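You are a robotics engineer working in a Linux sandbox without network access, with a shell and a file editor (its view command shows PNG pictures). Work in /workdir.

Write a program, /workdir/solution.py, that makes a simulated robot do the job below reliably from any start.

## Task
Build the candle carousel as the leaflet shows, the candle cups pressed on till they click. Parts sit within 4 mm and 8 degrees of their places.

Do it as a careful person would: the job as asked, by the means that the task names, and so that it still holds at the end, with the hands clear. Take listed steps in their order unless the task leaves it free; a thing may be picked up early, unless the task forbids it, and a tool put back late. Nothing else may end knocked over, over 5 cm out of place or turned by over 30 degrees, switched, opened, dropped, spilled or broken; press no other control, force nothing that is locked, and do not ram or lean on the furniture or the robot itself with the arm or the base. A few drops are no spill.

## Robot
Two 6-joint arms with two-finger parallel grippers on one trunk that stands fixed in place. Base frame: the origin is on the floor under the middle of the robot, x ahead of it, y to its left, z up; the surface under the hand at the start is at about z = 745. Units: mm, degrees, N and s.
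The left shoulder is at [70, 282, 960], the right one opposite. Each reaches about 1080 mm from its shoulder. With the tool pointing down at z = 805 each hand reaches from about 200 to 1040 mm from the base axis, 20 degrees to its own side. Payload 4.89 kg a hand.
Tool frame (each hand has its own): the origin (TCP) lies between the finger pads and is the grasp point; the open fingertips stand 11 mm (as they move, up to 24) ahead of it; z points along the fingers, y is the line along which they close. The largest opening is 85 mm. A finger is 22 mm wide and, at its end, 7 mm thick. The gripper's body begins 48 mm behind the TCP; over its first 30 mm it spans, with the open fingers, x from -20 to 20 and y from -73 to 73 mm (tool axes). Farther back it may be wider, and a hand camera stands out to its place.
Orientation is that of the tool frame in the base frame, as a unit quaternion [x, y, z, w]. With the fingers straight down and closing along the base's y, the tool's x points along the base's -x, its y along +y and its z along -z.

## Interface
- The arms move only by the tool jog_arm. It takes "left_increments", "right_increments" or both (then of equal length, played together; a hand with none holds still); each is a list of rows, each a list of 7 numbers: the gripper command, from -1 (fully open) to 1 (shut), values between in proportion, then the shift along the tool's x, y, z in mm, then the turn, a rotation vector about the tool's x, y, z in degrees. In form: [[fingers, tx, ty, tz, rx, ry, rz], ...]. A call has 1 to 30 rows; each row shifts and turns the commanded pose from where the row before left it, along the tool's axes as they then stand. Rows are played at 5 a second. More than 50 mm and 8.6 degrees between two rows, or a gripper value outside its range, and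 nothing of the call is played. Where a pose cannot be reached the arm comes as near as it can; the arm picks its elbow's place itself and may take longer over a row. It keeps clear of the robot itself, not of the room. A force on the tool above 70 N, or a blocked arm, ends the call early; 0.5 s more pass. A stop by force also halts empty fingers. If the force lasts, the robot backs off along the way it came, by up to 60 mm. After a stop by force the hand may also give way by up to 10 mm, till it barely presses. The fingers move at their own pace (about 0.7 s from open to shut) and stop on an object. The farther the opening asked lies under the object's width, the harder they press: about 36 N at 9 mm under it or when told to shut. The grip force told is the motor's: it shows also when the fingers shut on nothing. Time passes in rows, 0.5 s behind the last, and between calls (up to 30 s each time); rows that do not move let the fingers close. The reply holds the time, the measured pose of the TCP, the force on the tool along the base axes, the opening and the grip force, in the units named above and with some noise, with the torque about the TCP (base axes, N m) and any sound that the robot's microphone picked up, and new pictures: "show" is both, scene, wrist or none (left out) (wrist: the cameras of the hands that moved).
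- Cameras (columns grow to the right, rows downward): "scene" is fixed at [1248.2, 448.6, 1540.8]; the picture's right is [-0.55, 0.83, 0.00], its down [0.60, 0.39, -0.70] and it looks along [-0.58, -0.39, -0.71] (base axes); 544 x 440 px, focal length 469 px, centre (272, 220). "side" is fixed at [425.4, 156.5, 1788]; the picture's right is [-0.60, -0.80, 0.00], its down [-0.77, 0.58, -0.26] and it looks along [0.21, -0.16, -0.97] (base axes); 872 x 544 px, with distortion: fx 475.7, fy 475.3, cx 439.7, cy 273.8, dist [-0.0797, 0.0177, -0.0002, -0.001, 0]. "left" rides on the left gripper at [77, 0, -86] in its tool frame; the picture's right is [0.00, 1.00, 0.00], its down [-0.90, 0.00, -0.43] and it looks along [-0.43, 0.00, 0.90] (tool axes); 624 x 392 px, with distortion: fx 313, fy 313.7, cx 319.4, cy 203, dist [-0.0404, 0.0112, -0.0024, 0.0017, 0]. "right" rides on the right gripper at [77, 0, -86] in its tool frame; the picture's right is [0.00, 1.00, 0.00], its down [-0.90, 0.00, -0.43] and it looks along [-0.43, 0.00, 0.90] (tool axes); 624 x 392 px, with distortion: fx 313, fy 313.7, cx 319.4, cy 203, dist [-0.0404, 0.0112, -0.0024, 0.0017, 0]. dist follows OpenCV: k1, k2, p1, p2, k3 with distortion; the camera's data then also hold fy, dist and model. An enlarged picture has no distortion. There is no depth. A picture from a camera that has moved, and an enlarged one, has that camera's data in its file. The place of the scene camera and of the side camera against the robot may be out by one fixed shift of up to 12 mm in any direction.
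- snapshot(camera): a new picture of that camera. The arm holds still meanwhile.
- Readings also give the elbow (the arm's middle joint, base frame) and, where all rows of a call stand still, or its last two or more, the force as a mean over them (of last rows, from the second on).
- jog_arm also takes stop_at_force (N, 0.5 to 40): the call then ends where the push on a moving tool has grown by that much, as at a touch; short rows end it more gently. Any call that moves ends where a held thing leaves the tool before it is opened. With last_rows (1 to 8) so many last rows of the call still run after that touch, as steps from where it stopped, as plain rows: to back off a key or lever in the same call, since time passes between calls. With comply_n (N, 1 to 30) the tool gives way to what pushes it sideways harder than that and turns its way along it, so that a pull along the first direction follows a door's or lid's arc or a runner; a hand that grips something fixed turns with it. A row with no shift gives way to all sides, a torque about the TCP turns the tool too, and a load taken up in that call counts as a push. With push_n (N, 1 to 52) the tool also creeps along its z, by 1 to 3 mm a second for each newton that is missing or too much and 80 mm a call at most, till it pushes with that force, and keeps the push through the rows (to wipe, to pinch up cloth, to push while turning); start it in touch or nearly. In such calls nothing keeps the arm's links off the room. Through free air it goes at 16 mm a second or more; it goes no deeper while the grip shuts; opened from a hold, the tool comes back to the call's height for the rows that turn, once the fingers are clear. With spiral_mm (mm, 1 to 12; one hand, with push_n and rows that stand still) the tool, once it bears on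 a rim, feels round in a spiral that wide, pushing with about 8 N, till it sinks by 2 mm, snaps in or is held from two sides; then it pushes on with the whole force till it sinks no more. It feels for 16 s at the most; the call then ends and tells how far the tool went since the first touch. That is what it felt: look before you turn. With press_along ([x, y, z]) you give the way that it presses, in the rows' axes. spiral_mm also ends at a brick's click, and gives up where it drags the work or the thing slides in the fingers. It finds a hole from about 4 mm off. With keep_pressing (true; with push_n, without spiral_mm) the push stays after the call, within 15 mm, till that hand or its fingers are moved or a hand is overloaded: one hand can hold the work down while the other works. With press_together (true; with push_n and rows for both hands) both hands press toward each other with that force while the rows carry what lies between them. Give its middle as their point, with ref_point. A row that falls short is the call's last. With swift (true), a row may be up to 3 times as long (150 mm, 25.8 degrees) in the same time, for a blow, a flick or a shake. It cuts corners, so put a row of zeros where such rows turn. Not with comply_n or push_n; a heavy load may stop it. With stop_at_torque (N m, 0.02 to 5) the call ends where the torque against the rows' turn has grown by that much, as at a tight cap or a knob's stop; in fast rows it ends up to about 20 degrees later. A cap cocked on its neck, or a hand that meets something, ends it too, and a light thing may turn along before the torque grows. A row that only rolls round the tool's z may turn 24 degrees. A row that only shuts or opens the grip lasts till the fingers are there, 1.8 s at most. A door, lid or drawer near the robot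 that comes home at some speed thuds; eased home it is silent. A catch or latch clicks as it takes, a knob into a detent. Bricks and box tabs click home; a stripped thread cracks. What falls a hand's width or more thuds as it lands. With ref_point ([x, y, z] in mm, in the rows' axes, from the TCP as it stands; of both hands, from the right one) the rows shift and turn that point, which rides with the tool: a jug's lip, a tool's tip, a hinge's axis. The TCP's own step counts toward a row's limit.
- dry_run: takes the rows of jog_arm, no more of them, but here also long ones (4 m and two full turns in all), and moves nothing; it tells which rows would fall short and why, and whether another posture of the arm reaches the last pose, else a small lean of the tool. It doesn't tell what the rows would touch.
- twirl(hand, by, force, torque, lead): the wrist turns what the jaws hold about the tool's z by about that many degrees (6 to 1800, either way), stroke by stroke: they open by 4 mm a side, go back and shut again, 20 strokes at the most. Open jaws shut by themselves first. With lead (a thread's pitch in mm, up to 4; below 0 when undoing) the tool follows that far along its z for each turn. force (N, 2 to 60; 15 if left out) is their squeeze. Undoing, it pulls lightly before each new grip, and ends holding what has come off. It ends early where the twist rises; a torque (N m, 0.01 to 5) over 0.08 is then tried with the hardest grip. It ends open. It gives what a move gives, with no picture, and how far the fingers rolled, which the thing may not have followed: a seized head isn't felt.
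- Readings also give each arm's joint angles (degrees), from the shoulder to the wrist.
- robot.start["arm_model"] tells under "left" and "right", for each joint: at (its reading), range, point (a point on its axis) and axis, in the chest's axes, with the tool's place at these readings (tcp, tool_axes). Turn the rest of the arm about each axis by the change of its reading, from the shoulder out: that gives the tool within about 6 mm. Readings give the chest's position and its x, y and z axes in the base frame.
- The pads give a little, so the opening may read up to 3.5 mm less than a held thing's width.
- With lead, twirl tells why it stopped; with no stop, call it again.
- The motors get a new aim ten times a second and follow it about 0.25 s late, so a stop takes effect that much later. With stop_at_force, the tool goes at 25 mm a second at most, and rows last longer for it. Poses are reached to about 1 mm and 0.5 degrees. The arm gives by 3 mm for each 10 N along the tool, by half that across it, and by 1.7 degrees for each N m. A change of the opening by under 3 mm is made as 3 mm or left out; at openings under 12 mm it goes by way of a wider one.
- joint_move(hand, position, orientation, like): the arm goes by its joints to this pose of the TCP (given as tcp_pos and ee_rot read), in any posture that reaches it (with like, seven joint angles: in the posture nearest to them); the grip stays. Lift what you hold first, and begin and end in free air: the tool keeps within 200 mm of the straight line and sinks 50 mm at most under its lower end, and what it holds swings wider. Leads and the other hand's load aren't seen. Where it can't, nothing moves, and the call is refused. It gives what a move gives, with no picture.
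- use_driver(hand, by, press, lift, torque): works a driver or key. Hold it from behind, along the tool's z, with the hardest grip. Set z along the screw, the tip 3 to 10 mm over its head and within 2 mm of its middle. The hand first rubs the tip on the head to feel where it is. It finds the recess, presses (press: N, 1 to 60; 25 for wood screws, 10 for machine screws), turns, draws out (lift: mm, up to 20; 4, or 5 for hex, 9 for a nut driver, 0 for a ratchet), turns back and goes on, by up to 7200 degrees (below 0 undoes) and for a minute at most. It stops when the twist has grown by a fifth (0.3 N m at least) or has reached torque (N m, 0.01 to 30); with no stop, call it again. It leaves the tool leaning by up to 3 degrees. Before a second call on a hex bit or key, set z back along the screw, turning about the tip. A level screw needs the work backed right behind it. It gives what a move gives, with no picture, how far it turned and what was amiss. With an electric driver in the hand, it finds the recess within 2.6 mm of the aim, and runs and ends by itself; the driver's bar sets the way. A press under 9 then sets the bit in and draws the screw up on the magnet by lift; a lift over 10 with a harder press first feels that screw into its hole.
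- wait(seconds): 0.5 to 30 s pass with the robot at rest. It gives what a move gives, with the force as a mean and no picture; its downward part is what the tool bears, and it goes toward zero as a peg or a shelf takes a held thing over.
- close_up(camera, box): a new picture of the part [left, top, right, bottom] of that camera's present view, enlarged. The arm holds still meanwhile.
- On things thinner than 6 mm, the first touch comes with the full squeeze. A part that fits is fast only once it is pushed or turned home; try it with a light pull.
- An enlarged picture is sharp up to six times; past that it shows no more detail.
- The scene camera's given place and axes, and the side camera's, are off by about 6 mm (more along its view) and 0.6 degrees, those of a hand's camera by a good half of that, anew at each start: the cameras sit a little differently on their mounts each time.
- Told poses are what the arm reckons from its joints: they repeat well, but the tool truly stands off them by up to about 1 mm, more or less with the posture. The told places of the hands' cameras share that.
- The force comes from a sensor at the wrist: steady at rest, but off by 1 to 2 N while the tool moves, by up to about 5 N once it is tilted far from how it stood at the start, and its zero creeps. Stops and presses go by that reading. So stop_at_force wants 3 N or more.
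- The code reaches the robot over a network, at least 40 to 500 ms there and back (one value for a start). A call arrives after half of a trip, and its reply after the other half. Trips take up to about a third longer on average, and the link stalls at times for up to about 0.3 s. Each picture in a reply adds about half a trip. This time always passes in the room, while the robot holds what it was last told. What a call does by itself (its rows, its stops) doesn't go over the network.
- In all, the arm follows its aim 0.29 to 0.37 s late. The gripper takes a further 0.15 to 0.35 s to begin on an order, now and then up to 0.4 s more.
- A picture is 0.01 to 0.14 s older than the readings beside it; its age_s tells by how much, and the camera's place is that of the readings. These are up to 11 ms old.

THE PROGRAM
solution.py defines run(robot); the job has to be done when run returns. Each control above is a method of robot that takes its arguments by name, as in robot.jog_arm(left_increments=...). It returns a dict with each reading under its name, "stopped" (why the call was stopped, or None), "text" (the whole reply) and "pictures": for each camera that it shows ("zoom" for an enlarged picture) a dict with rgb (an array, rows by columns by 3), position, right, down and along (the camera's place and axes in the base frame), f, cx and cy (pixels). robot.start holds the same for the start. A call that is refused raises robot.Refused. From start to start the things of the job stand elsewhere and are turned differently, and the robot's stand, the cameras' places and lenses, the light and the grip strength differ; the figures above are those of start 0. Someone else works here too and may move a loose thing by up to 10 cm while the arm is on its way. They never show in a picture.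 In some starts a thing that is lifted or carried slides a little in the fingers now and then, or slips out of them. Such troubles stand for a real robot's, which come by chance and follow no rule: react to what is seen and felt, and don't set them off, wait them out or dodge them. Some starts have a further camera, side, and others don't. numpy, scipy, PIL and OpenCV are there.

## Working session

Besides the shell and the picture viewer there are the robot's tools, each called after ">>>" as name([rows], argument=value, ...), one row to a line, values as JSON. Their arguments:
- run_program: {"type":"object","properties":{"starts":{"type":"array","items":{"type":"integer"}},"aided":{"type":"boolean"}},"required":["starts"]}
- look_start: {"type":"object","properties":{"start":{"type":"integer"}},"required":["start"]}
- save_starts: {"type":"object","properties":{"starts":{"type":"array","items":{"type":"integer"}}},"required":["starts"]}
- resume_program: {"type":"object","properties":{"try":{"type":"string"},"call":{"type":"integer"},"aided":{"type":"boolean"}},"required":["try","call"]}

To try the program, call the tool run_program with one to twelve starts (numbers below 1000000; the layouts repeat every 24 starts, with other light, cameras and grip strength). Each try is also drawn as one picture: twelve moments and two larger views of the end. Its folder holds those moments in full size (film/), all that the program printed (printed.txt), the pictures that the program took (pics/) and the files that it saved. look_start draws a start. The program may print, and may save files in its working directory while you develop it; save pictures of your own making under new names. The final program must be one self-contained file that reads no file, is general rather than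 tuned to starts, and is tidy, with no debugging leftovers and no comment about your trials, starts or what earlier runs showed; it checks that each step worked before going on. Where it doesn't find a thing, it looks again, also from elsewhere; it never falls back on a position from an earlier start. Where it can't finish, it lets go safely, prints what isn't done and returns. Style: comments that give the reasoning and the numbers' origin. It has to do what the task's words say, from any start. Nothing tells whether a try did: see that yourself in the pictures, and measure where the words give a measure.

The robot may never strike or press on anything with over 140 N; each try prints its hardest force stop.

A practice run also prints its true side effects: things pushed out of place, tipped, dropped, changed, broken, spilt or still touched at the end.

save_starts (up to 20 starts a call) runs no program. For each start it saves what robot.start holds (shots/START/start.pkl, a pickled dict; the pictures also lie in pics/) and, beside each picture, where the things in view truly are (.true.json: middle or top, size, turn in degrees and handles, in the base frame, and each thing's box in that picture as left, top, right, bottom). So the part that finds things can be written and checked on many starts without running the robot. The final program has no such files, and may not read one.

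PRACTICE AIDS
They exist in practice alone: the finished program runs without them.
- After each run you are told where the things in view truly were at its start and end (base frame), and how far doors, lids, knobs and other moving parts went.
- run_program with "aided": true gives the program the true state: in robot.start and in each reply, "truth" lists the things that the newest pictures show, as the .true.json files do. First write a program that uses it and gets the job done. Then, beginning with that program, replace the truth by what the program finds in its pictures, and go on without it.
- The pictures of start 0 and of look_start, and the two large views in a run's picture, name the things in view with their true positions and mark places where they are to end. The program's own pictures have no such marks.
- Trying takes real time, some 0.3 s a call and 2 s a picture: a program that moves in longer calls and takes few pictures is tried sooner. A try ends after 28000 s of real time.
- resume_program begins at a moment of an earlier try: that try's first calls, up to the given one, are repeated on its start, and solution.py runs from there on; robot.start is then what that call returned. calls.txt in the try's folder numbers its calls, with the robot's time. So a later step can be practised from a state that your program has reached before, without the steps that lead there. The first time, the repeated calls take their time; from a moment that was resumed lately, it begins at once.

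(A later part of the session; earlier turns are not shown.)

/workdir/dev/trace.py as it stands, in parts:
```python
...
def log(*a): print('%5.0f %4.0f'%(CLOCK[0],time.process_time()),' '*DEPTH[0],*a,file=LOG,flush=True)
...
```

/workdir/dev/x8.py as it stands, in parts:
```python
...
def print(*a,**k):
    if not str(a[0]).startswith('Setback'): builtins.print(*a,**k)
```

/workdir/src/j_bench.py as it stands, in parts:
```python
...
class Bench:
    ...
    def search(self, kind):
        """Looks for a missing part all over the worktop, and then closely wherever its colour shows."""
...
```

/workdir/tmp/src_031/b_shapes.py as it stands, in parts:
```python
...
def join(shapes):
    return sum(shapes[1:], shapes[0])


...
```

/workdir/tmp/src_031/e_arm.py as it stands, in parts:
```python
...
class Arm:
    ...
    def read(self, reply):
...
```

```bash
cd /workdir && cat src/d_vision.py src/h_find.py
```

```text
# ---------------------------------------------------------------------------------------------
# Pictures, and fitting a shape to the edges in them.
# ---------------------------------------------------------------------------------------------

def sample(image, uv):
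    """The image at any array of (column, row) places; zero outside."""
    flat = uv.reshape(-1, 2).astype(np.float32)
    count = len(flat)
    flat = np.vstack([flat, np.zeros((256 - count % 256, 2), np.float32)]).reshape(-1, 256, 2)
    values = cv2.remap(image, flat, None, cv2.INTER_LINEAR)
    return values.reshape(-1, *image.shape[2:])[:count].reshape(*uv.shape[:-1], *image.shape[2:])


TONES = np.array([(1 / 3, 1 / 3, 1 / 3), (1, -1, 0), (0, -1, 1)])
BLACK = 12  # added to each colour, so that the grain in dark places doesn't count as hue


def tones(rgb):
    """Lightness, red against green and blue against green, as logarithms: shade changes only the first."""
    return cv2.transform(np.log(rgb.astype(np.float32) + BLACK), TONES)


def hidden(points, eye, blockers):
    """Which points have one of these shapes, each at its pose, between them and the eye."""
    rays = unit(points - eye)
    covered = np.zeros(len(points), bool)
    for shape, t in blockers:
        middle = move(t, shape.middle) - eye
        near = ~covered & (middle @ middle - (rays @ middle) ** 2 < (shape.radius + 1) ** 2)
        if near.any():
            back = inv(t)
            covered[near] = shape.hides(move(back, points[near]), move(back, eye), 0.5)
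    return covered


class View:
    """An enlarged (so undistorted) picture. The camera's pose has x to the right, y down and z ahead."""

    def __init__(self, picture, mount=np.eye(4)):
        axes = np.column_stack([picture["right"], picture["down"], picture["along"]])
        self.told = pose(Rotation.from_matrix(axes).as_matrix(), picture["position"])
        self.camera = self.told @ mount
        self.f, self.centre = picture["f"], np.array([picture["cx"], picture["cy"]])
        self.rgb = picture["rgb"]
        self.size = np.array(self.rgb.shape[1::-1])
        self.tool, self.blockers = None, []  # for a hand camera: the tool's pose, and the fingers with their load
        self.tint = np.zeros(3)  # the mat's tones, as this camera gives them

    @property
    def eye(self):
        return self.camera[:3, 3]

    def project(self, points):
        q = (points - self.eye) @ self.camera[:3, :3]
        return self.centre + self.f * q[..., :2] / np.maximum(q[..., 2:], 1e-3)

    def rays(self, uv):
        xy = (uv - self.centre) / self.f
        return np.concatenate([xy, np.ones_like(xy[..., :1])], -1) @ self.camera[:3, :3].T

    def at_height(self, uv, z):
        rays = self.rays(np.asarray(uv, float))
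        return self.eye + rays * ((z - self.eye[2]) / rays[..., 2:])

    def scale(self, point):
        """Pixels for each mm at that point."""
        return self.f / max(np.dot(point - self.eye, self.camera[:3, 2]), 1.0)

    def sees(self, points, blockers=()):
        """Which points lie in the picture with nothing known in front of them."""
        uv = self.project(points)
        seen = np.all((uv > 2) & (uv < self.size - 3), 1)
        seen[seen] = ~hidden(points[seen], self.eye, [*self.blockers, *blockers])
        return seen

    @functools.lru_cache(16)
    def slope(self, level):
        """The tones' gradients by column and by row, at a blur of about 2 ** level pixels.

        Lightness counts for less than hue, which plays down shadows and the mat's grid. A step
        of 1 in a tone gives a peak of about 1 at every level. Each colour's change is taken against
        its mean round about, as true logarithms would shift a blurred edge toward its dark side.
        """
        image = self.rgb.astype(np.float32)
        for _ in range(level):
            image = cv2.pyrDown(image)
        image, mean = cv2.GaussianBlur(image, (0, 0), 1), cv2.GaussianBlur(image, (0, 0), 6) + BLACK
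        mix = TONES * [[0.8], [1.2], [1.2]]
        return [cv2.transform(cv2.Sobel(image, -1, dx, 1 - dx, scale=0.42) / mean, mix) for dx in (1, 0)]

    def edge_strength(self, uv, normals, level):
        """From 0 to 1: how clear an edge runs across these normals at these places."""
        gx, gy = (sample(g, uv / 2 ** level) for g in self.slope(level))
        nx, ny = normals[..., :1], normals[..., 1:]
        strength = np.maximum(norm(gx * nx + gy * ny) - 1.2 * norm(gy * nx - gx * ny), 0)
        return strength / (strength + 0.1)


def visible_edges(shape, t, view, blockers=()):
    """The edges that a view shows of a shape at pose t, as rows (point, tangent), and their weights."""
    eye = move(inv(t), view.eye)
    points, tangents, weights = shape.showing(eye)
    index = np.flatnonzero(view.sees(move(t, points), blockers))
    index = index[::len(index) // 800 + 1]
    index = index[~shape.hides(points[index], eye)]
    return np.c_[points, tangents][index], weights[index]


def match_edges(edges, t, view, reach):
    """Looks up to `reach` mm to both sides of each edge for the nearest clear edge in the picture.

    Gives the points, the direction in space in which each was looked for, how far off the edge
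    was found (mm) and how clear it is (0 to 1).
    """
    points, tangents = move(t, edges[:, :3]), edges[:, 3:6] @ t[:3, :3].T
    across = unit(np.cross(points - view.eye, tangents))
    uv = view.project(points)
    run = unit(view.project(points + 0.1 * tangents) - uv)
    normals = run[:, ::-1] * [1, -1]
    rate = np.sum((view.project(points + across) - uv) * normals, 1)
    normals, rate = normals * np.sign(rate)[:, None], np.abs(rate) + 1e-6
    span = max(reach * np.median(rate), 3.0)
    level = int(np.clip(np.log2(span / 6), 0, 3))
    steps = np.linspace(-span, span, 25)
    strength = view.edge_strength(uv[:, None] + steps[:, None] * normals[:, None], normals[:, None], level)
    before, here, after = strength[:, :-2], strength[:, 1:-1], strength[:, 2:]
    merit = np.where((here >= before) & (here > after), here, 0) * np.exp(-2 * (steps[1:-1] / span) ** 2)
    rows, best = np.arange(len(uv)), merit.argmax(1)
    a, b, c = before[rows, best], here[rows, best], after[rows, best]
    found = steps[best + 1] + span / 12 * np.clip(0.5 * (c - a) / np.maximum(2 * b - a - c, 1e-6), -0.5, 0.5)
    return points, across, found / rate, np.where(merit[rows, best] > 0, b, 0)


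def edge_terms(edges, weights, t, view, reach, pivot):
    """One view's normal equations for a shift of the shape and a turn about the pivot.

    The errors of neighbouring edge points go together, so a view counts as 25 separate
    measurements at most, each good to 0.15 mm or 0.7 pixels, or less in the coarse rounds.
    """
    if len(edges) < 6:
        return np.zeros((6, 6)), np.zeros(6)
    points, across, miss, clear = match_edges(edges, t, view, reach)
    noise = max(0.15, 0.7 / view.scale(pivot))
    w = weights * clear ** 2 / (1 + (miss / max(reach / 3, noise)) ** 2)
    w *= min(25 / weights.sum(), 0.3) / max(noise, reach / 8) ** 2
    rows = np.c_[across, np.cross(points - pivot, across)]
    return rows.T @ (rows * w[:, None]), rows.T @ (w * miss)


def belief(shifts, turns, axes=np.eye(4)):
    """The information matrix of a pose that is known to so many mm along, and degrees about, some axes."""
    rot = np.kron(np.eye(2), axes[:3, :3])
    spread = np.r_[np.broadcast_to(shifts, 3), np.radians(np.broadcast_to(turns, 3))]
    return rot @ np.diag(spread ** -2.0) @ rot.T


def fit(shape, guess, views, prior, reach=3.0, blockers=(), pivot=None, start=None):
    """The pose that lays a shape's edges on those in the views; prior tells how sure the guess is."""
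    pivot = shape.middle if pivot is None else pivot
    t = guess if start is None else start
    while True:
        showing = [visible_edges(shape, t, view, blockers) for view in views]
        for _ in range(3):
            point = move(t, pivot)
            info, pull = prior.copy(), prior @ offset(guess, t, pivot)
            for view, (edges, weights) in zip(views, showing):
                h, g = edge_terms(edges, weights, t, view, reach, point)
                info, pull = info + h, pull + g
            t = nudged(t, np.linalg.solve(info, pull), point)
        if reach < 0.7:
            return t
        reach *= 0.6


def support(shape, t, views, blockers=(), slack=0.5):
    """From 0 to 1: how much of a shape's visible edges the views confirm, to within `slack` mm."""
    total = confirmed = 0.0
    for view in views:
        edges, weights = visible_edges(shape, t, view, blockers)
        if len(edges) >= 6:
            within = max(slack, 1.2 / view.scale(move(t, shape.middle)))
            _, _, miss, clear = match_edges(edges, t, view, 2 * within)
            confirmed += np.sum(weights * np.minimum(clear / 0.6, 1) * np.exp(-(miss / within) ** 4))
            total += weights.sum()
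    return confirmed / max(total, 10.0)


# ---------------------------------------------------------------------------------------------
# Finding loose parts: colour proposes, edges decide.
# ---------------------------------------------------------------------------------------------

# Each paint's tones less the mat's, and their spread over light and shade, as measured on the parts.
# Taking off the mat's tones takes off the camera's brightness and colour cast.
PAINTS = {"teal": ((0, 0, 0), (0.35, 0.04, 0.04)),
          "white": ((0.58, 0.295, 0.012), (0.28, 0.03, 0.032)),
          "beige": ((0.55, 0.34, -0.075), (0.4, 0.035, 0.03)),
          "brass": ((-0.05, 0.43, -0.65), (0.6, 0.2, 0.19)),
          "brown": ((-0.05, 0.5, -0.125), (0.3, 0.055, 0.06)),
          "wood": ((-0.05, 0.44, -0.22), (0.45, 0.075, 0.05)),
          "green": ((-0.32, -0.085, -0.205), (0.25, 0.05, 0.04)),
          "red": ((-0.4, 1.1, 0), (0.4, 0.24, 0.06))}  # Steel mirrors the mat and has no colour to go by.
TELLING_PAINT = {"cup": "brass", "spindle": "brass", "turntable": "white", "tree": "green", "candle": "red",
                 "hub": "brown", "vane": "beige", "finial": "brass"}

# The ways in which each part comes to rest. A vane looks nearly the same upside down, which is told apart
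# from close by; it lies on its blade, leans on something, or stands on the end of its block.
ON_END = turn(Y, -90)
DISC_TILTS = (0, 35, -35, 80)  # Which side is up is told by the boss and the pegs.
RESTS = {kind: [turn(Y, tilt) for tilt in tilts] for kind, tilts in
         {"cup": (0, 30, -30, 97, -97, 180), "spindle": (0, 92.7), "turntable": DISC_TILTS, "tree": (0, 95, -95),
          "candle": (0, 90, -90), "hub": DISC_TILTS, "finial": (0, 92, -92)}.items()}
RESTS["vane"] = [turn(Y, 8) @ turn(X, -27), turn(X, 33), turn(Y, -11) @ turn(X, 90), ON_END]


def mat_tint(views, mat, blockers):
    """The mat's tones in the pictures of one camera."""
    points = move(mat, MAT.skin[MAT.skin[:, 5] > 0.9, :3])
    return np.median(np.vstack([sample(tones(view.rgb), view.project(points[view.sees(points, blockers)]))
                                for view in views]), 0)


@functools.lru_cache(None)
def coated(shape, paint):
    """The piece of a shape that has one paint."""
    own = shape.paint == paint
    solids = list(itertools.compress(shape.solids, shape.coats == paint))
    return Shape(solids, [paint], shape.edges[:0], shape.skin[own], shape.paint[own])


class Evidence:
    """For one view: how much more each pixel looks like a paint than like what is known to be there."""

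    def __init__(self, view, room, known):
        self.view = view
        self.tones = tones(cv2.pyrDown(view.rgb)) - view.tint.astype(np.float32)
        rows, columns = (np.arange(0, n, 2) for n in self.tones.shape[:2])
        uv = 2.0 * np.stack(np.meshgrid(columns, rows), -1).reshape(-1, 2) + 1
        floor = view.at_height(uv, room.mat[2, 3] - MAT_THICKNESS)

        def mask(inside):
            """Enlarged to the size of the tones, and grown a little, as no outline is exact."""
            grown = cv2.dilate(inside.reshape(len(rows), -1).astype(np.uint8), np.ones((3, 3)))
            return np.kron(grown, np.ones((2, 2), np.float32))[:len(self.tones), :self.tones.shape[1]]

        local = move(inv(room.mat), floor)
        on_mat = hidden(floor, view.eye, [(MAT, room.mat)])
        beyond = np.any(((local < TABLE.low) | (local > TABLE.high))[:, :2], 1) | (view.rays(uv)[:, 2] > 0)
        self.counts = 1 - mask(hidden(floor, view.eye, [*view.blockers, (room.leaflet, np.eye(4))]))
        self.backdrop = np.maximum.reduce([self.likeness("teal") * mask(on_mat), self.likeness("white") * mask(~on_mat),
                                           0.3 + 0.4 * mask(beyond)])
        for paint in PAINTS:
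            covered = hidden(floor, view.eye, [(coated(shape, paint), t) for shape, t in known if paint in shape.coats])
            if covered.any():
                self.backdrop = np.maximum(self.backdrop, self.likeness(paint) * mask(covered))

    def likeness(self, *paints):
        """From 0 to 1, how much each pixel looks like one of these paints."""
        misses = [np.square((self.tones - mean) / spread) @ np.ones(3, np.float32)
                  for mean, spread in np.float32([PAINTS[paint] for paint in paints if paint in PAINTS])]
        return 1 / (1 + (np.min(misses, 0) / 6) ** 2)

    @functools.lru_cache(24)
    def chart(self, paints):
        return cv2.merge([(self.likeness(*paints) - self.backdrop) * self.counts, self.counts])

    def at(self, paints, points):
        """The evidence at these points, from -1 to 1, and 1 where the view can tell at all."""
        return sample(self.chart(paints), self.view.project(points) / 2)


FLIP = shift(15 * Z) @ turn(X, 180)


def right_side_up(t, views, blockers):
    """A vane's pose, or the one that has it upside down if close views agree better with that."""
    shape = SHAPES["vane"]
    views = [view for view in views if view.scale(t[:3, 3]) > 3]
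    if not views:
        return t
    poses = [fit(shape, guess, views, belief(1, 2), 1.2, blockers) for guess in (t, t @ FLIP)]
    return max(poses, key=lambda t: support(shape, t, views, blockers, 0.25) + 0.01 * t[2, 2])


@functools.lru_cache(None)
def crown(disc):
    """A disc with the edges of its boss and pegs alone."""
    return Shape(disc.solids, disc.coats, disc.edges[disc.edges[:, 2] > 7], disc.skin, disc.paint)


def look_alikes(shape, t):
    """Sets of poses in which a lying round part covers much the same place.

    A squat one may point any way. A long one may lie end for end, and with either end propped up.
    """
    middle = move(t, shape.middle)
    if shape.radius < 20:
        return [[turn_about(middle, Z, yaw) @ t for yaw in range(0, 360, 15)]]
    return [[turn_about(middle, np.cross(Z, t[:3, 2]), way + pitch) @ shift(rise * Z) @ t @ shift(slide * Z)
             for slide, rise in corners(range(-8, 9, 4), (-3, 0, 3))] for way, pitch in corners((0, 180), (-15, 0, 15))]


class Sighting:
    """A part at a pose, with the share of its edges and of its colour that the views confirm."""

    def __init__(self, kind, t, edges, colour):
        self.kind, self.pose, self.edges, self.colour = kind, t, edges, colour
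        self.centre = move(t, SHAPES[kind].middle)
        self.score = edges + 0.5 * colour

    def __bool__(self):
        return bool(self.edges > 0.45 and self.score > 0.65)


def overlap(shape, t, other, other_pose, slack):
    """Whether half of one shape lies inside the other, or within `slack` mm of it."""
    if norm(move(t, shape.middle) - move(other_pose, other.middle)) > shape.radius + other.radius:
        return False
    return any(np.mean(a.distance(move(frame, b.skin[:, :3])) < slack) > 0.5
               for a, b, frame in ((shape, other, inv(t) @ other_pose), (other, shape, inv(other_pose) @ t)))


@functools.lru_cache(None)
def coloured_skin(shape):
    """Some 130 of a shape's skin points that have a colour, and its paints."""
    skin = shape.skin[np.isin(shape.paint, list(PAINTS))]
    return np.random.default_rng(0).permutation(skin)[:130], tuple(sorted(set(shape.paint)))


class Finder:
    """Looks through some views for parts; the things in `but` are not taken as known."""

    def __init__(self, room, views, but=()):
        known = room.blockers(*but)
        self.room, self.views, self.known = room, views, known
        self.evidence = functools.lru_cache(None)(lambda view: Evidence(view, room, known))
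        self.random = np.random.default_rng(1)

    def best_views(self, point):
        near = point + np.array(corners((-12, 12), (-12, 12), (-6, 6)))
        merits = [view.sees(near).mean() ** 2 * view.scale(point) for view in self.views]
        return [self.views[k] for k in np.argsort(merits)[::-1][:4] if merits[k] > 0]

    def colour(self, shape, poses, views):
        """For each pose: the evidence for the shape's paints, summed over its picture, and its mean."""
        skin, paints = coloured_skin(shape)
        points = move_each(poses, skin[:, :3]).astype(np.float32)
        total = np.zeros((len(poses), 2))
        for view in views:
            toward = np.einsum("ij,ijk->ik", unit(view.eye - points[:, 0]), poses[:, :3, :3])
            facing = np.maximum(toward @ skin[:, 3:].T, 0)
            if len(poses) == 1:  # too slow for many
                facing *= ~hidden(points[0] + skin[:, 3:] @ poses[0, :3, :3].T, view.eye, self.known)
            total += (facing[:, None] @ self.evidence(view).at(paints, points))[:, 0]
        return total[:, 0], total[:, 0] / np.maximum(total[:, 1], 3)

    def judge(self, kind, t, views=None):
        shape = SHAPES[kind]
        views = self.best_views(move(t, shape.middle)) if views is None else views
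        return Sighting(kind, t, support(shape, t, views, self.known), self.colour(shape, t[None], views)[1][0])

    def seeds(self, paint, low, high):
        """Places where the views agree on a paint, the clearest first, in a box of the mat's frame."""
        xs, ys = np.arange(low[0], high[0], 3.0), np.arange(low[1], high[1], 3.0)
        # Parts lie on the table, the mat, a stand or the base, or on a disc of the carousel.
        discs = [part.pose[:3, 3] for part in self.room.parts if part.parent and part.kind in PEG_PERIOD]
        heights = [-2, 7, 16, 26] + [disc[2] - self.room.mat[2, 3] + 13 for disc in discs]
        points = move(self.room.mat, np.stack(np.meshgrid(xs, ys, heights, indexing="ij"), -1))
        borne = points[..., 2] > self.room.floor(points)
        for k, disc in enumerate(discs, 4):
            borne[:, :, k] = norm(points[:, :, k] - disc) < 90
        total = sum((self.evidence(view).at((paint,), points) for view in self.views), np.zeros((*borne.shape, 2)))
        # Another part's paint in front of the place gives -0.3, and is not to count against it.
        layers = (total[..., 0] + 0.3 * total[..., 1]) / np.maximum(total[..., 1], 1.6) * borne
        layers = cv2.GaussianBlur(layers.astype(np.float32), (0, 0), 1.2).reshape(layers.shape)
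        strength, points = layers.ravel(), points.reshape(-1, 3)
        order = np.flatnonzero(strength > 0.36)
        order = order[np.argsort(-strength[order])]
        while len(order):
            yield points[order[0]]
            order = order[norm((points[order] - points[order[0]]) * [1, 1, 0.3]) > 14]

    def guess(self, kind, rest, seed, views):
        """The pose near one way of resting that covers the most colour round a seed, by trial and selection."""
        shape, random = SHAPES[kind], self.random
        own = shape.skin[shape.paint == TELLING_PAINT[kind], :3]
        # Round parts are listed lying both ways, so half a turn covers them.
        count, span, firm = (700, 2 * np.pi, 0.04) if kind == "vane" else (250, np.pi, 0.2)
        poses = np.tile(rest, (count, 1, 1))
        poses[:, :3, :3] = Rotation.from_euler("z", random.uniform(0, span, (count, 1))).as_matrix() @ rest[:3, :3]
        poses[:, :3, 3] = seed - np.einsum("ijk,ik->ij", poses[:, :3, :3], own[random.integers(len(own), size=count)])
        for size in shape.radius / 40 * np.array([5, 4, 3, 0, 0, 0, 0]) + [1.5, 1.2, 1, 1.5, 1, 0.7, 0]:
            feet = move_each(poses, shape.corners[::len(shape.corners) // 60 + 1])
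            gap = (feet[..., 2] - self.room.floor(feet)).min(1)
            poses[:, 2, 3] -= np.minimum(gap, 0)
            askew = angle_between(poses[:, 2, :3], rest[2, :3])
            merit = self.colour(shape, poses, views)[0]
            merit -= np.abs(merit) * (firm * (askew / 25) ** 2 + 0.002 * np.clip(gap, 0, 20))
            poses = poses[np.tile(np.argsort(-merit)[:6], 25)]
            spread = size * np.r_[1, 1, 0.7, np.array([1, 1, 1.5]) / max(shape.radius, 25)]
            steps = random.normal(size=(len(poses), 6)) * spread
            steps[:6] = 0
            middles = move_each(poses, shape.middle[None])[:, 0]
            poses[:, :3, :3] = Rotation.from_rotvec(steps[:, 3:]).as_matrix() @ poses[:, :3, :3]
            poses[:, :3, 3] = middles + steps[:, :3] - poses[:, :3, :3] @ shape.middle
        return poses[0]

    def refine(self, kind, t, views, reach=3.0):
        """A pose fitted to the edges. With a reach over 2 mm, other ways round are tried as well."""
        shape = SHAPES[kind]
        if kind == "spindle" and reach > 2:  # Its colour gives only the place of its collar.
            collar = move(t, COLLAR_TOP * Z)
            turns = [turn(Z, a) @ RESTS[kind][1] for a in np.arange(0, 360, 2.5)] if t[2, 2] < 0.7 else [np.eye(4)]
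            t = max((shift(collar) @ r @ shift(-COLLAR_TOP * Z) for r in turns),
                    key=lambda t: support(shape, t, views[:2], slack=2))
        t = fit(shape, t, views, belief(3, 8), reach, self.known)
        if kind in PEG_PERIOD:
            sides = [t, t @ shift(6 * Z) @ turn(X, 180)] if reach > 2 else [t]
            t = max((self.pegs_fitted(kind, t, views) for t in sides), key=lambda t: self.side_merit(kind, t, views))
        if kind == "vane" and reach > 2:
            t = right_side_up(t, views, self.known)
        return self.judge(kind, t, views)

    def pegs_fitted(self, kind, t, views):
        """A disc's pose with its pegs tried all round."""
        turns = [t @ turn(Z, a) for a in np.arange(0, PEG_PERIOD[kind], 4)]
        t = max(turns, key=lambda t: support(crown(SHAPES[kind]), t, views[:2], self.known, 1.2))
        return fit(SHAPES[kind], t, views, belief(2, 3), 1.5, self.known)

    def side_merit(self, kind, t, views):
        """A disc counts as upside down only if no boss and pegs show, and if there is room for them underneath."""
        feet = move(t, SHAPES[kind].corners)
        if np.min(feet[:, 2] - self.room.floor(feet)) < -6:
            return -1.0
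        return max(support(crown(SHAPES[kind]), t, views, self.known), 0.3 * (t[2, 2] < -0.5))

    def explain(self, kinds, seed):
        """Sightings of these kinds at a seed."""
        views = self.best_views(seed)
        guesses = [(kind, self.guess(kind, rest, seed, views)) for kind in kinds for rest in RESTS[kind]]
        covers = [self.colour(SHAPES[kind], t[None], views)[1][0] for kind, t in guesses]
        return self.sightings([g for g, cover in zip(guesses, covers) if cover > max(0.2, 0.6 * max(covers))], views)

    def sightings(self, guesses, views):
        """What comes of some guesses (kind, pose). Colour tells where a part lies, but hardly which way it points."""
        seen = [self.refine(kind, t, views) for kind, t in guesses]
        if all(s.edges < 0.6 for s in seen):
            for kind, t in guesses:
                if kind in ("cup", "tree", "candle", "finial") and abs(t[2, 2]) < 0.95:
                    for poses in look_alikes(SHAPES[kind], t):
                        best = max(poses, key=lambda t: support(SHAPES[kind], t, views[:2], slack=1.8))
                        seen.append(self.refine(kind, best, views))
        return seen

    def find(self, wanted, low, high):
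        """The best sightings in a box of the mat's frame; `wanted` tells how many of each kind at most."""
        seen = []
        for paint in sorted({TELLING_PAINT[kind] for kind in wanted}):
            # Cup and finial are both brass, so either is tried against the other.
            kinds = [kind for kind in KIT if TELLING_PAINT[kind] == paint and (kind in wanted or kind != "spindle")]
            fresh = (seed for seed in self.seeds(paint, low, high) if not any(
                s.edges > 0.6 and SHAPES[s.kind].distance(move(inv(s.pose), seed[None]))[0] < 9 for s in seen))
            for seed in itertools.islice(fresh, 4 + 3 * sum(wanted.get(kind, 0) for kind in kinds)):
                seen += filter(None, self.explain(kinds, seed))
        chosen = []
        for s in sorted(seen, key=lambda s: -s.score):
            taken = [(*other, 1) for other in self.known] + [(SHAPES[c.kind], c.pose, 5) for c in chosen]
            if (sum(c.kind == s.kind for c in chosen) < wanted.get(s.kind, 0)
                    and not any(overlap(SHAPES[s.kind], s.pose, *other) for other in taken)):
                chosen.append(s)
        return chosen
```

```bash
cd /workdir && cat dev/dumps.py dev/trace.py dev/an.sh; ls runs/030_start322 | head -100; ls runs/030_start322/pics | tail -20
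```

```text
from lib import *
from fake import Fake
def N(p): return f"{p.kind}{p.centre.round().astype(int)}t{angle_between(p.pose[:3,2],Z):.0f}"
def P(t): return f"{t[:3,3].round(1)}{np.degrees(rotvec(t)).round(1)}"
def DD(a,b): return (offset(a,b)*[1,1,1,57.3,57.3,57.3]).round(1)
def rundir(run): return sorted(glob.glob(f'/workdir/runs/{run}' if '_' in str(run) else f'/workdir/runs/*_start{run}'))[-1]
def unview(d):
    c=d['told'];rgb=cv2.imdecode(d['jpg'],1)
    v=View(dict(rgb=rgb,position=c[:3,3],right=c[:3,0],down=c[:3,1],along=c[:3,2],f=d['f'],cx=d['centre'][0],cy=d['centre'][1]));v.camera=d['camera'];v.tool=d['tool'];v.tint=d['tint']
    v.blockers=[(fingers(round(d['opening'])),v.tool)]+([(SHAPES[d['held'][0]],v.tool@d['held'][1])] if d['held'] else []);return v
def ld(run,n):
    """-> job, views, dump"""
    rd=rundir(run);D=pickle.load(open(glob.glob(f'{rd}/d{n:03d}_*.pkl')[0],'rb'));S=D['state'];s=int(rd.split('start')[-1].split('_')[0])
    j=Job.__new__(Job);r=Fake(s%24)
    if os.path.exists(rd+'/start.pkl'): r.start.update(pickle.load(open(rd+'/start.pkl','rb')))
    j.arms=[Arm(r,h) for h in ('left','right')];j.room=room=Room(j.arms,S['mat']);j.random=np.random.default_rng(2)
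    room.leaflet=hull('white',S['leaflet'],50);room.clutter=S['clutter']
    room.parts=[Thing(k,getshape(k),t) for k,t,_,_ in S['parts']]
    for p,(_,_,par,seat) in zip(room.parts,S['parts']): p.parent=None if par is None else room.parts[par];p.seat=seat
    j.base=room.base=room.parts[0];j.ready=[];j.active=None
    for a,d in zip(j.arms,S['arms']):
        for k in ('at','aim','mount','bias','tint','opening','asked','way_out'): setattr(a,k,d[k])
        r.r[a.name+'_tcp_pos']=a.aim[:3,3]-a.bias;r.r[a.name+'_ee_rot']=Rotation.from_matrix(a.aim[:3,:3]).as_quat();r.r[a.name+'_grip_width']=a.opening
        if d['ready']: j.ready.append(a)
        if d['active']: j.active=a
        tw=heading(room.mat[:3,3]-a.kin.shoulder)*.3;a.rest=shift(a.kin.shoulder*[1,1,0]+ring(370,tw,1080))@leaning(0,0,tw) if d['active'] else a.at
        if d['held']: k,h,w,o,t=d['held'];a.held=(Thing(k,SHAPES[k],t),h);a.grasp=Grasp(h,w,o);a.held[0].regrasp=S['regrasp']
    return j,[unview(v) for v in D['views']],D
def show(j,views,out,items=None,cols=2,k=1,raw=False):
    ims=[]
    for v in views:
        if raw: ims.append(overlay(v,[],k=k));continue
        its=items if items is not None else j.room.blockers()
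        im=overlay(v,its,blockers=(),k=k)
        ims.append(im)
    while len(ims)%cols: ims.append(np.zeros_like(ims[0]))
    h,w=ims[0].shape[:2];ims=[cv2.resize(i,(w,h)) for i in ims]
    cv2.imwrite('/workdir/tmp/'+out,np.vstack([np.hstack(ims[i:i+cols]) for i in range(0,len(ims),cols)]))
# ---- development tracing (not part of the final program)
import pickle, time, traceback, resource
np.set_printoptions(precision=1,suppress=True,linewidth=200)
LOG=open('log.txt','w');T0=time.time();CLOCK=[0];DEPTH=[0];NV=[0]
def log(*a): print('%5.0f %4.0f'%(CLOCK[0],time.process_time()),' '*DEPTH[0],*a,file=LOG,flush=True)
def P(t): return f"{t[:3,3]}{np.degrees(rotvec(t))}"
def D(a,b): return offset(a,b)*[1,1,1,57.3,57.3,57.3]
def N(p): return f"{p.kind}{p.centre.round().astype(int)}t{angle_between(p.pose[:3,2],Z):.0f}"
def packv(v): return dict(jpg=cv2.imencode('.jpg',v.rgb,[cv2.IMWRITE_JPEG_QUALITY,95])[1],camera=v.camera,told=v.told,f=v.f,centre=v.centre,tool=v.tool,tint=v.tint,opening=getattr(v,'opening',0),held=getattr(v,'held',None))
def state(job):
    r=job.room;ix={id(p):k for k,p in enumerate(r.parts)}
    return dict(mat=r.mat,leaflet=r.leaflet.corners,clutter=r.clutter,parts=[(p.kind,p.pose,ix.get(id(p.parent)),p.seat) for p in r.parts],
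        arms=[dict(name=a.name,at=a.at,aim=a.aim,mount=a.mount,bias=a.bias,tint=a.tint,opening=a.opening,asked=a.asked,ready=a in job.ready,active=a is job.active,way_out=a.way_out,
        held=a.held and (a.held[0].kind,a.held[1],a.grasp.width,a.grasp.opening,a.held[0].pose)) for a in job.arms],regrasp=bool(job.active and job.active.held and job.active.held[0].regrasp))
def dump(tag,job,views=(),**k):
    NV[0]+=1;pickle.dump(dict(tag=tag,state=state(job),views=[packv(v) for v in views],**k),open('d%03d_%s.pkl'%(NV[0],tag),'wb'));return 'd%03d'%NV[0]
def patch(cls,name):
    def deco(f):
        old=getattr(cls,name)
        def new(*a,**k): return f(old,*a,**k)
        setattr(cls,name,new)
    return deco
def nest(cls,name,desc=lambda *a,**k:''):
    @patch(cls,name)
    def _(old,*a,**k):
        log('>',name,desc(*a,**k));DEPTH[0]+=1
        try: return old(*a,**k)
        except (Setback,Impasse) as e:
            if not getattr(e,'told',0): e.told=1;log('!!',type(e).__name__,e)
            raise
        finally: DEPTH[0]-=1
NCALL=[0]
@patch(Arm,'read')
def _(old,a,reply):
    old(a,reply);CLOCK[0]=reply.get('clock',0)
    extra=[l[:110] for l in a.text.split('\n') if not l.startswith(('left_','right_','chest','clock','left joints','right joints','stops so','hardest','head pan')) and l.strip() and 'as was asked' not in l]
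    if extra and CLOCK[0]>0: log('   TEXT',' / '.join(extra))
@patch(Arm,'look')
def _(old,a,points=None):
    v=old(a,points);v.opening=a.opening;v.held=a.held and (a.held[0].kind,a.held[1]);return v
@patch(Arm,'creep')
def _(old,a,goal,force=8.,step=5.):
    r=old(a,goal,force,step)
    if not r or step<5: log('creep',force,r,'off',D(a.at,goal),'F',a.force,'w',a.opening)
    return r
@patch(Arm,'go')
def _(old,a,goal,step=40.,**k):
    r=old(a,goal,step,**k)
    if step<5 and not k: log('go',r,'off',D(a.at,goal)[:3],'F',a.force,'w',a.opening)
    return r
@patch(Bench,'travel')
def _(old,j,arm,goal,opening=None):
    r=old(j,arm,goal,opening)
    if not r: log('no route',arm.name,P(arm.aim),'->',P(goal),dump('route',j,goal=goal,opening=opening))
    return r
@patch(Bench,'views_of')
def _(old,j,arm,points,count,*a,**k):
    r=old(j,arm,points,count,*a,**k)
    if len(r)<count: log('views',len(r),'of',count)
    return r
@patch(Bench,'calibrate')
def _(old,j,arm):
    old(j,arm);log('calibrated',arm.name,arm in j.ready,P(arm.mount),'bias',arm.bias,'base',P(j.base.pose))
@patch(Bench,'review')
def _(old,j,views,low,high,doubted=None):
    before={p:(N(p),p.pose) for p in j.loose()};d=dump('review',j,views,low=low,high=high,doubted=doubted and j.room.parts.index(doubted));old(j,views,low,high,doubted)
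    log('review',d,len(views),'gone',[v[0] for p,v in before.items() if p not in j.room.parts],'new',[N(p) for p in j.room.parts if p not in before and not p.parent and p is not j.base],
        'moved',[(N(p),D(p.pose,v[1]).round().tolist()) for p,v in before.items() if p in j.room.parts and np.max(np.abs(D(p.pose,v[1]))/[1,1,1,2,2,2])>2.5],'missing',j.missing())
@patch(Bench,'follow')
def _(old,j,thing,views,reach=3.):
    t=thing.pose;r=old(j,thing,views,reach)
    log('follow',thing.kind,r,D(thing.pose,t),'yaw %.0f'%heading((inv(j.base.pose)@thing.pose)[:3,0]),'' if r else dump('follow',j,views,thing=j.room.parts.index(thing)));return r
_sits=Bench.sits
def sits_(kind,t,seat):
    r=_sits(kind,t,seat)
    if norm(t[:3,3]-seat[:3,3])<15: log('sits',kind,r,P(inv(seat)@t))
    return r
Bench.sits=staticmethod(sits_)
@patch(Job,'check_hold')
def _(old,j,arm,*a):
    h=arm.held[1];v=old(j,arm,*a);w=View.__new__(View);w.__dict__={**v.__dict__,'blockers':v.blockers[:1]};p=arm.held[0]
    log('hold',D(arm.held[1],h),'sup %.2f'%support(p.shape,v.tool@arm.held[1],[w],slack=.35),'w',arm.opening,dump('hold',j,[v],was=h));return v
_plan=plan_move
def plan_move(room,part,options,handicaps,targets,*more):
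    t=time.process_time();r=_plan(room,part,options,handicaps,targets,*more)
    if r:
        g=r[1].grasp;log('plan',N(part),r[0].name,'ROUGH'*g.rough,'close',inv(g.hold)[:3,1],'dir',inv(g.hold)[:3,2],'cost %.1f'%g.cost,'tip',move(inv(g.hold),[0,0,fingertip(g.width)]),'w %.1f'%g.width,g.opening,'tilts %.0f %.0f'%tuple(angle_between(s.tool[:3,2],-Z) for s in r[1:]),'target',r[2].target,'of',len(targets),'%.1fs'%(time.process_time()-t))
    else: log('NO PLAN',N(part),len(targets),'%.1fs'%(time.process_time()-t))
    return r
_shove=plan_shove
def plan_shove(room,arms,part,random):
    t=time.process_time();p=_shove(room,arms,part,random)
    log('shove plan',p and (p[0].name,move(p[1],fingertip(0)*Z)-part.centre,p[1][:3,2],p[3]),'%.1fs'%(time.process_time()-t));return p
_rsu=right_side_up
def right_side_up(t,views,blockers):
    r=_rsu(t,views,blockers)
    if np.dot(r[:3,2],t[:3,2])<0: log('flip',t[:3,3],'to tilt %.0f'%angle_between(r[:3,2],Z))
    return r
nest(Job,'fetch',lambda j,k:k+' '+dump('fetch',j)+' call %d'%NCALL[0]);nest(Job,'insert',lambda j,a:a.name+' '+dump('insert',j)+' call %d'%NCALL[0]);nest(Job,'put_down',lambda j,a:dump('put',j)+' call %d'%NCALL[0])
nest(Job,'shove',lambda j,p:N(p)+' '+dump('shove',j));nest(Job,'recover',lambda j,s:str(s));nest(Bench,'inspect');nest(Bench,'search',lambda j,k:k);nest(Bench,'scan',lambda j,p,r,d=None:f'{p} {r}');nest(Bench,'get_bearings');nest(Bench,'find_base');nest(Job,'finish')
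@patch(Bench,'verify')
def _(old,j,part):
    r=old(j,part);log('verified' if r else 'NOT VERIFIED',N(part));return r
class Counting:
    def __init__(s,r): s.r=r;s.start=r.start;s.Refused=r.Refused
    def __getattr__(s,k):
        f=getattr(s.r,k)
        def g(*a,**kw): NCALL[0]+=1;return f(*a,**kw)
        return g
_run=run
def run(robot):
    pickle.dump({k:v for k,v in robot.start.items() if k in ('arm_model','chest position','chest axes')},open('start.pkl','wb'))
    try: _run(Counting(robot))
    except Exception: log(traceback.format_exc());print(traceback.format_exc()[-600:])
    log('END real %.0f'%(time.time()-T0),'MB',resource.getrusage(resource.RUSAGE_SELF).ru_maxrss//1024)
#!/bin/bash
# anomalies of a run
for d in /workdir/runs/$1_start*; do echo "=== $d"; grep -E '!!|no route|NOT VERIFIED|views [0-9]|TEXT|put_down|follow (base|cup|turntable|hub) False|sits .* False|search|Traceback|Error' $d/log.txt | grep -v "snap\|click" | cut -c1-${2:-150} | head -${3:-24}; tail -1 $d/log.txt; done
calls.txt
d001_review.pkl
d002_fetch.pkl
d003_review.pkl
d004_hold.pkl
d005_insert.pkl
d006_hold.pkl
d007_fetch.pkl
d008_review.pkl
d009_hold.pkl
d010_insert.pkl
d011_hold.pkl
d012_fetch.pkl
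d013_review.pkl
d014_hold.pkl
d015_insert.pkl
d016_hold.pkl
d017_fetch.pkl
d018_review.pkl
d019_hold.pkl
d020_insert.pkl
d021_hold.pkl
d022_fetch.pkl
d023_review.pkl
d024_hold.pkl
d025_insert.pkl
d026_hold.pkl
d027_fetch.pkl
d028_review.pkl
d029_hold.pkl
d030_insert.pkl
d031_hold.pkl
d032_fetch.pkl
d033_review.pkl
d034_hold.pkl
d035_insert.pkl
d036_hold.pkl
d037_fetch.pkl
d038_review.pkl
d039_hold.pkl
d040_insert.pkl
d041_hold.pkl
d042_fetch.pkl
d043_review.pkl
d044_hold.pkl
d045_insert.pkl
d046_hold.pkl
d047_fetch.pkl
d048_review.pkl
d049_hold.pkl
d050_insert.pkl
d051_hold.pkl
d052_fetch.pkl
d053_review.pkl
d054_review.pkl
d055_fetch.pkl
d056_review.pkl
d057_review.pkl
d058_hold.pkl
d059_insert.pkl
d060_hold.pkl
d061_insert.pkl
d062_hold.pkl
d063_fetch.pkl
d064_review.pkl
d065_hold.pkl
d066_insert.pkl
d067_hold.pkl
d068_follow.pkl
d069_fetch.pkl
d070_review.pkl
d071_hold.pkl
d072_insert.pkl
d073_hold.pkl
d074_fetch.pkl
d075_review.pkl
d076_hold.pkl
d077_insert.pkl
d078_hold.pkl
d079_fetch.pkl
d080_review.pkl
d081_hold.pkl
d082_insert.pkl
d083_hold.pkl
d084_fetch.pkl
d085_review.pkl
d086_hold.pkl
d087_insert.pkl
d088_hold.pkl
d089_fetch.pkl
d090_review.pkl
d091_hold.pkl
d092_insert.pkl
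d093_hold.pkl
d094_fetch.pkl
d095_review.pkl
d096_hold.pkl
d097_insert.pkl
d098_hold.pkl
d099_fetch.pkl
811_zoom.json
811_zoom.png
813_zoom.json
813_zoom.png
820_zoom.json
820_zoom.png
822_zoom.json
822_zoom.png
824_zoom.json
824_zoom.png
826_zoom.json
826_zoom.png
828_zoom.json
828_zoom.png
830_zoom.json
830_zoom.png
832_zoom.json
832_zoom.png
835_zoom.json
835_zoom.png
```

```bash
cd /workdir && python3 - <<'E'
import glob,re
for d in sorted(glob.glob('runs/029_*')+glob.glob('runs/030_*')+glob.glob('runs/031_*')):
    L=open(d+'/log.txt').read().split('\n');kind=None;out=[]
    for l in L:
        m=re.search(r'> fetch (\w+)',l)
        if m: kind=m.group(1)
        m=re.search(r' hold .* sup ([\d.]+) w ([\d.]+) (d\d+)',l)
        if m and float(m.group(1))<0.5: out.append(f'{kind}:{m.group(1)}:{m.group(3)}')
    print(d[5:],int(d.split('start')[1])%24,' '.join(out))
E
ls runs/030_start322 | grep -v '^d[0-9]'; cat runs/030_start322/printed.txt; sed -n '/d055/,/d063/p' runs/030_start322/log.txt | cut -c1-220
```

```text
029_start312 0 
029_start316 4 
029_start320 8 
029_start323 11 
029_start325 13 
029_start328 16 
029_start330 18 
029_start331 19 
029_start334 22 
029_start335 23 
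030_start313 1 
030_start314 2 
030_start315 3 
030_start317 5 
030_start318 6 
030_start319 7 
030_start321 9 
030_start322 10 candle:0.30:d058 candle:0.25:d060 candle:0.36:d062
030_start324 12 
030_start326 14 
031_start1344 0 vane:0.22:d084 vane:0.31:d086
031_start1351 7 vane:0.19:d078 vane:0.19:d080
031_start1353 9 
031_start1355 11 
031_start1357 13 
031_start1359 15 
031_start1360 16 
031_start1361 17 
031_start1364 20 
031_start1365 21 
calls.txt
film
film.png
log.txt
pics
printed.txt
solution.py
start.pkl
Setback: a candle is no longer where it was.
The carousel is built.
  847  115  > fetch candle d055 call 422
  847  115   > search candle
  917  120    review d056 24 gone [] new ['candle[610 323 750]t90'] moved [] missing {}
  934  123   review d057 3 gone ['candle[610 323 750]t90'] new ['candle[612 323 751]t90'] moved [] missing {}
  934  123   plan candle[612 323 751]t90 left  close [-0.  1. -0.] dir [ 0.5  0.  -0.9] cost 3.6 tip [-3.9  0.  21.8] w 13.8 27 tilts 60 30 target 0 of 1 0.4s
  948  124   creep 6 True off [ 0.3 -0.4  0.2 -0.   0.3 -0.2] F [3.1 0.  0.5] w 26.8
  956  124   hold [-0.5  0.2  0.2 -0.4 -0.4  0.3] sup 0.30 w 13.6 d058
  956  124  > insert left d059 call 488
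  965  125   follow cup True [ 0.4  0.2 -0.2  0.  -0.4 -0. ] yaw -0 
  970  126   hold [-0.3 -0.2  0.7  0.1 -0.4  0. ] sup 0.25 w 13.6 d060
  970  126   follow cup True [-0.  -0.   0.1 -0.   0.   0. ] yaw -0 
  973  126   creep 6 True off [-0.   0.1  0.  -0.2 -0.2  0.1] F [-0.5  1.1  0.7] w 13.6
  976  126   creep 5 False off [ 1.6 -0.4  6.6 -0.1 -0.3  0.1] F [0.2 0.6 1.6] w 13.6
  978  126   creep 8 False off [ 1.3 -0.5  6.6  0.  -0.6  0.3] F [-0.2  1.1  1.3] w 13.6
  980  126   creep 12 True off [ 1.1 -0.5  6.5 -0.  -0.7 -0.1] F [ 1.1  3.  12.3] w 13.6
  980  126  > insert left d061 call 500
  988  126   follow cup True [-2.  -0.2  0.7  0.  -0.1 -0. ] yaw -0 
  992  127   hold [-0.4  0.1  0.1  0.  -0.3 -0.1] sup 0.36 w 13.6 d062
  992  127   follow cup True [ 0.   0.  -0.  -0.   0.1  0. ] yaw -0 
  996  127   creep 6 True off [-0.3 -0.4  0.2  0.   0.  -0.2] F [0.1 0.2 0.7] w 13.6
  999  127   creep 5 False off [ 1.2 -0.1  8.1 -0.1 -0.6 -0.2] F [0.3 0.8 0.2] w 13.6
 1001  127   creep 8 False off [ 1.4 -0.3  6.2  0.  -0.2  0.1] F [ 1.7 -0.3  1.2] w 13.6
 1010  127   follow cup True [-0.7  0.3 -0.7 -0.1  0.3  0. ] yaw 0 
 1010  128   sits candle True [-0.1 -0.1 -1. ][-0.2  0.2  2.9]
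 1010  128   verified candle[770 -75 811]t0
 1010  128  > fetch hub d063 call 518
```

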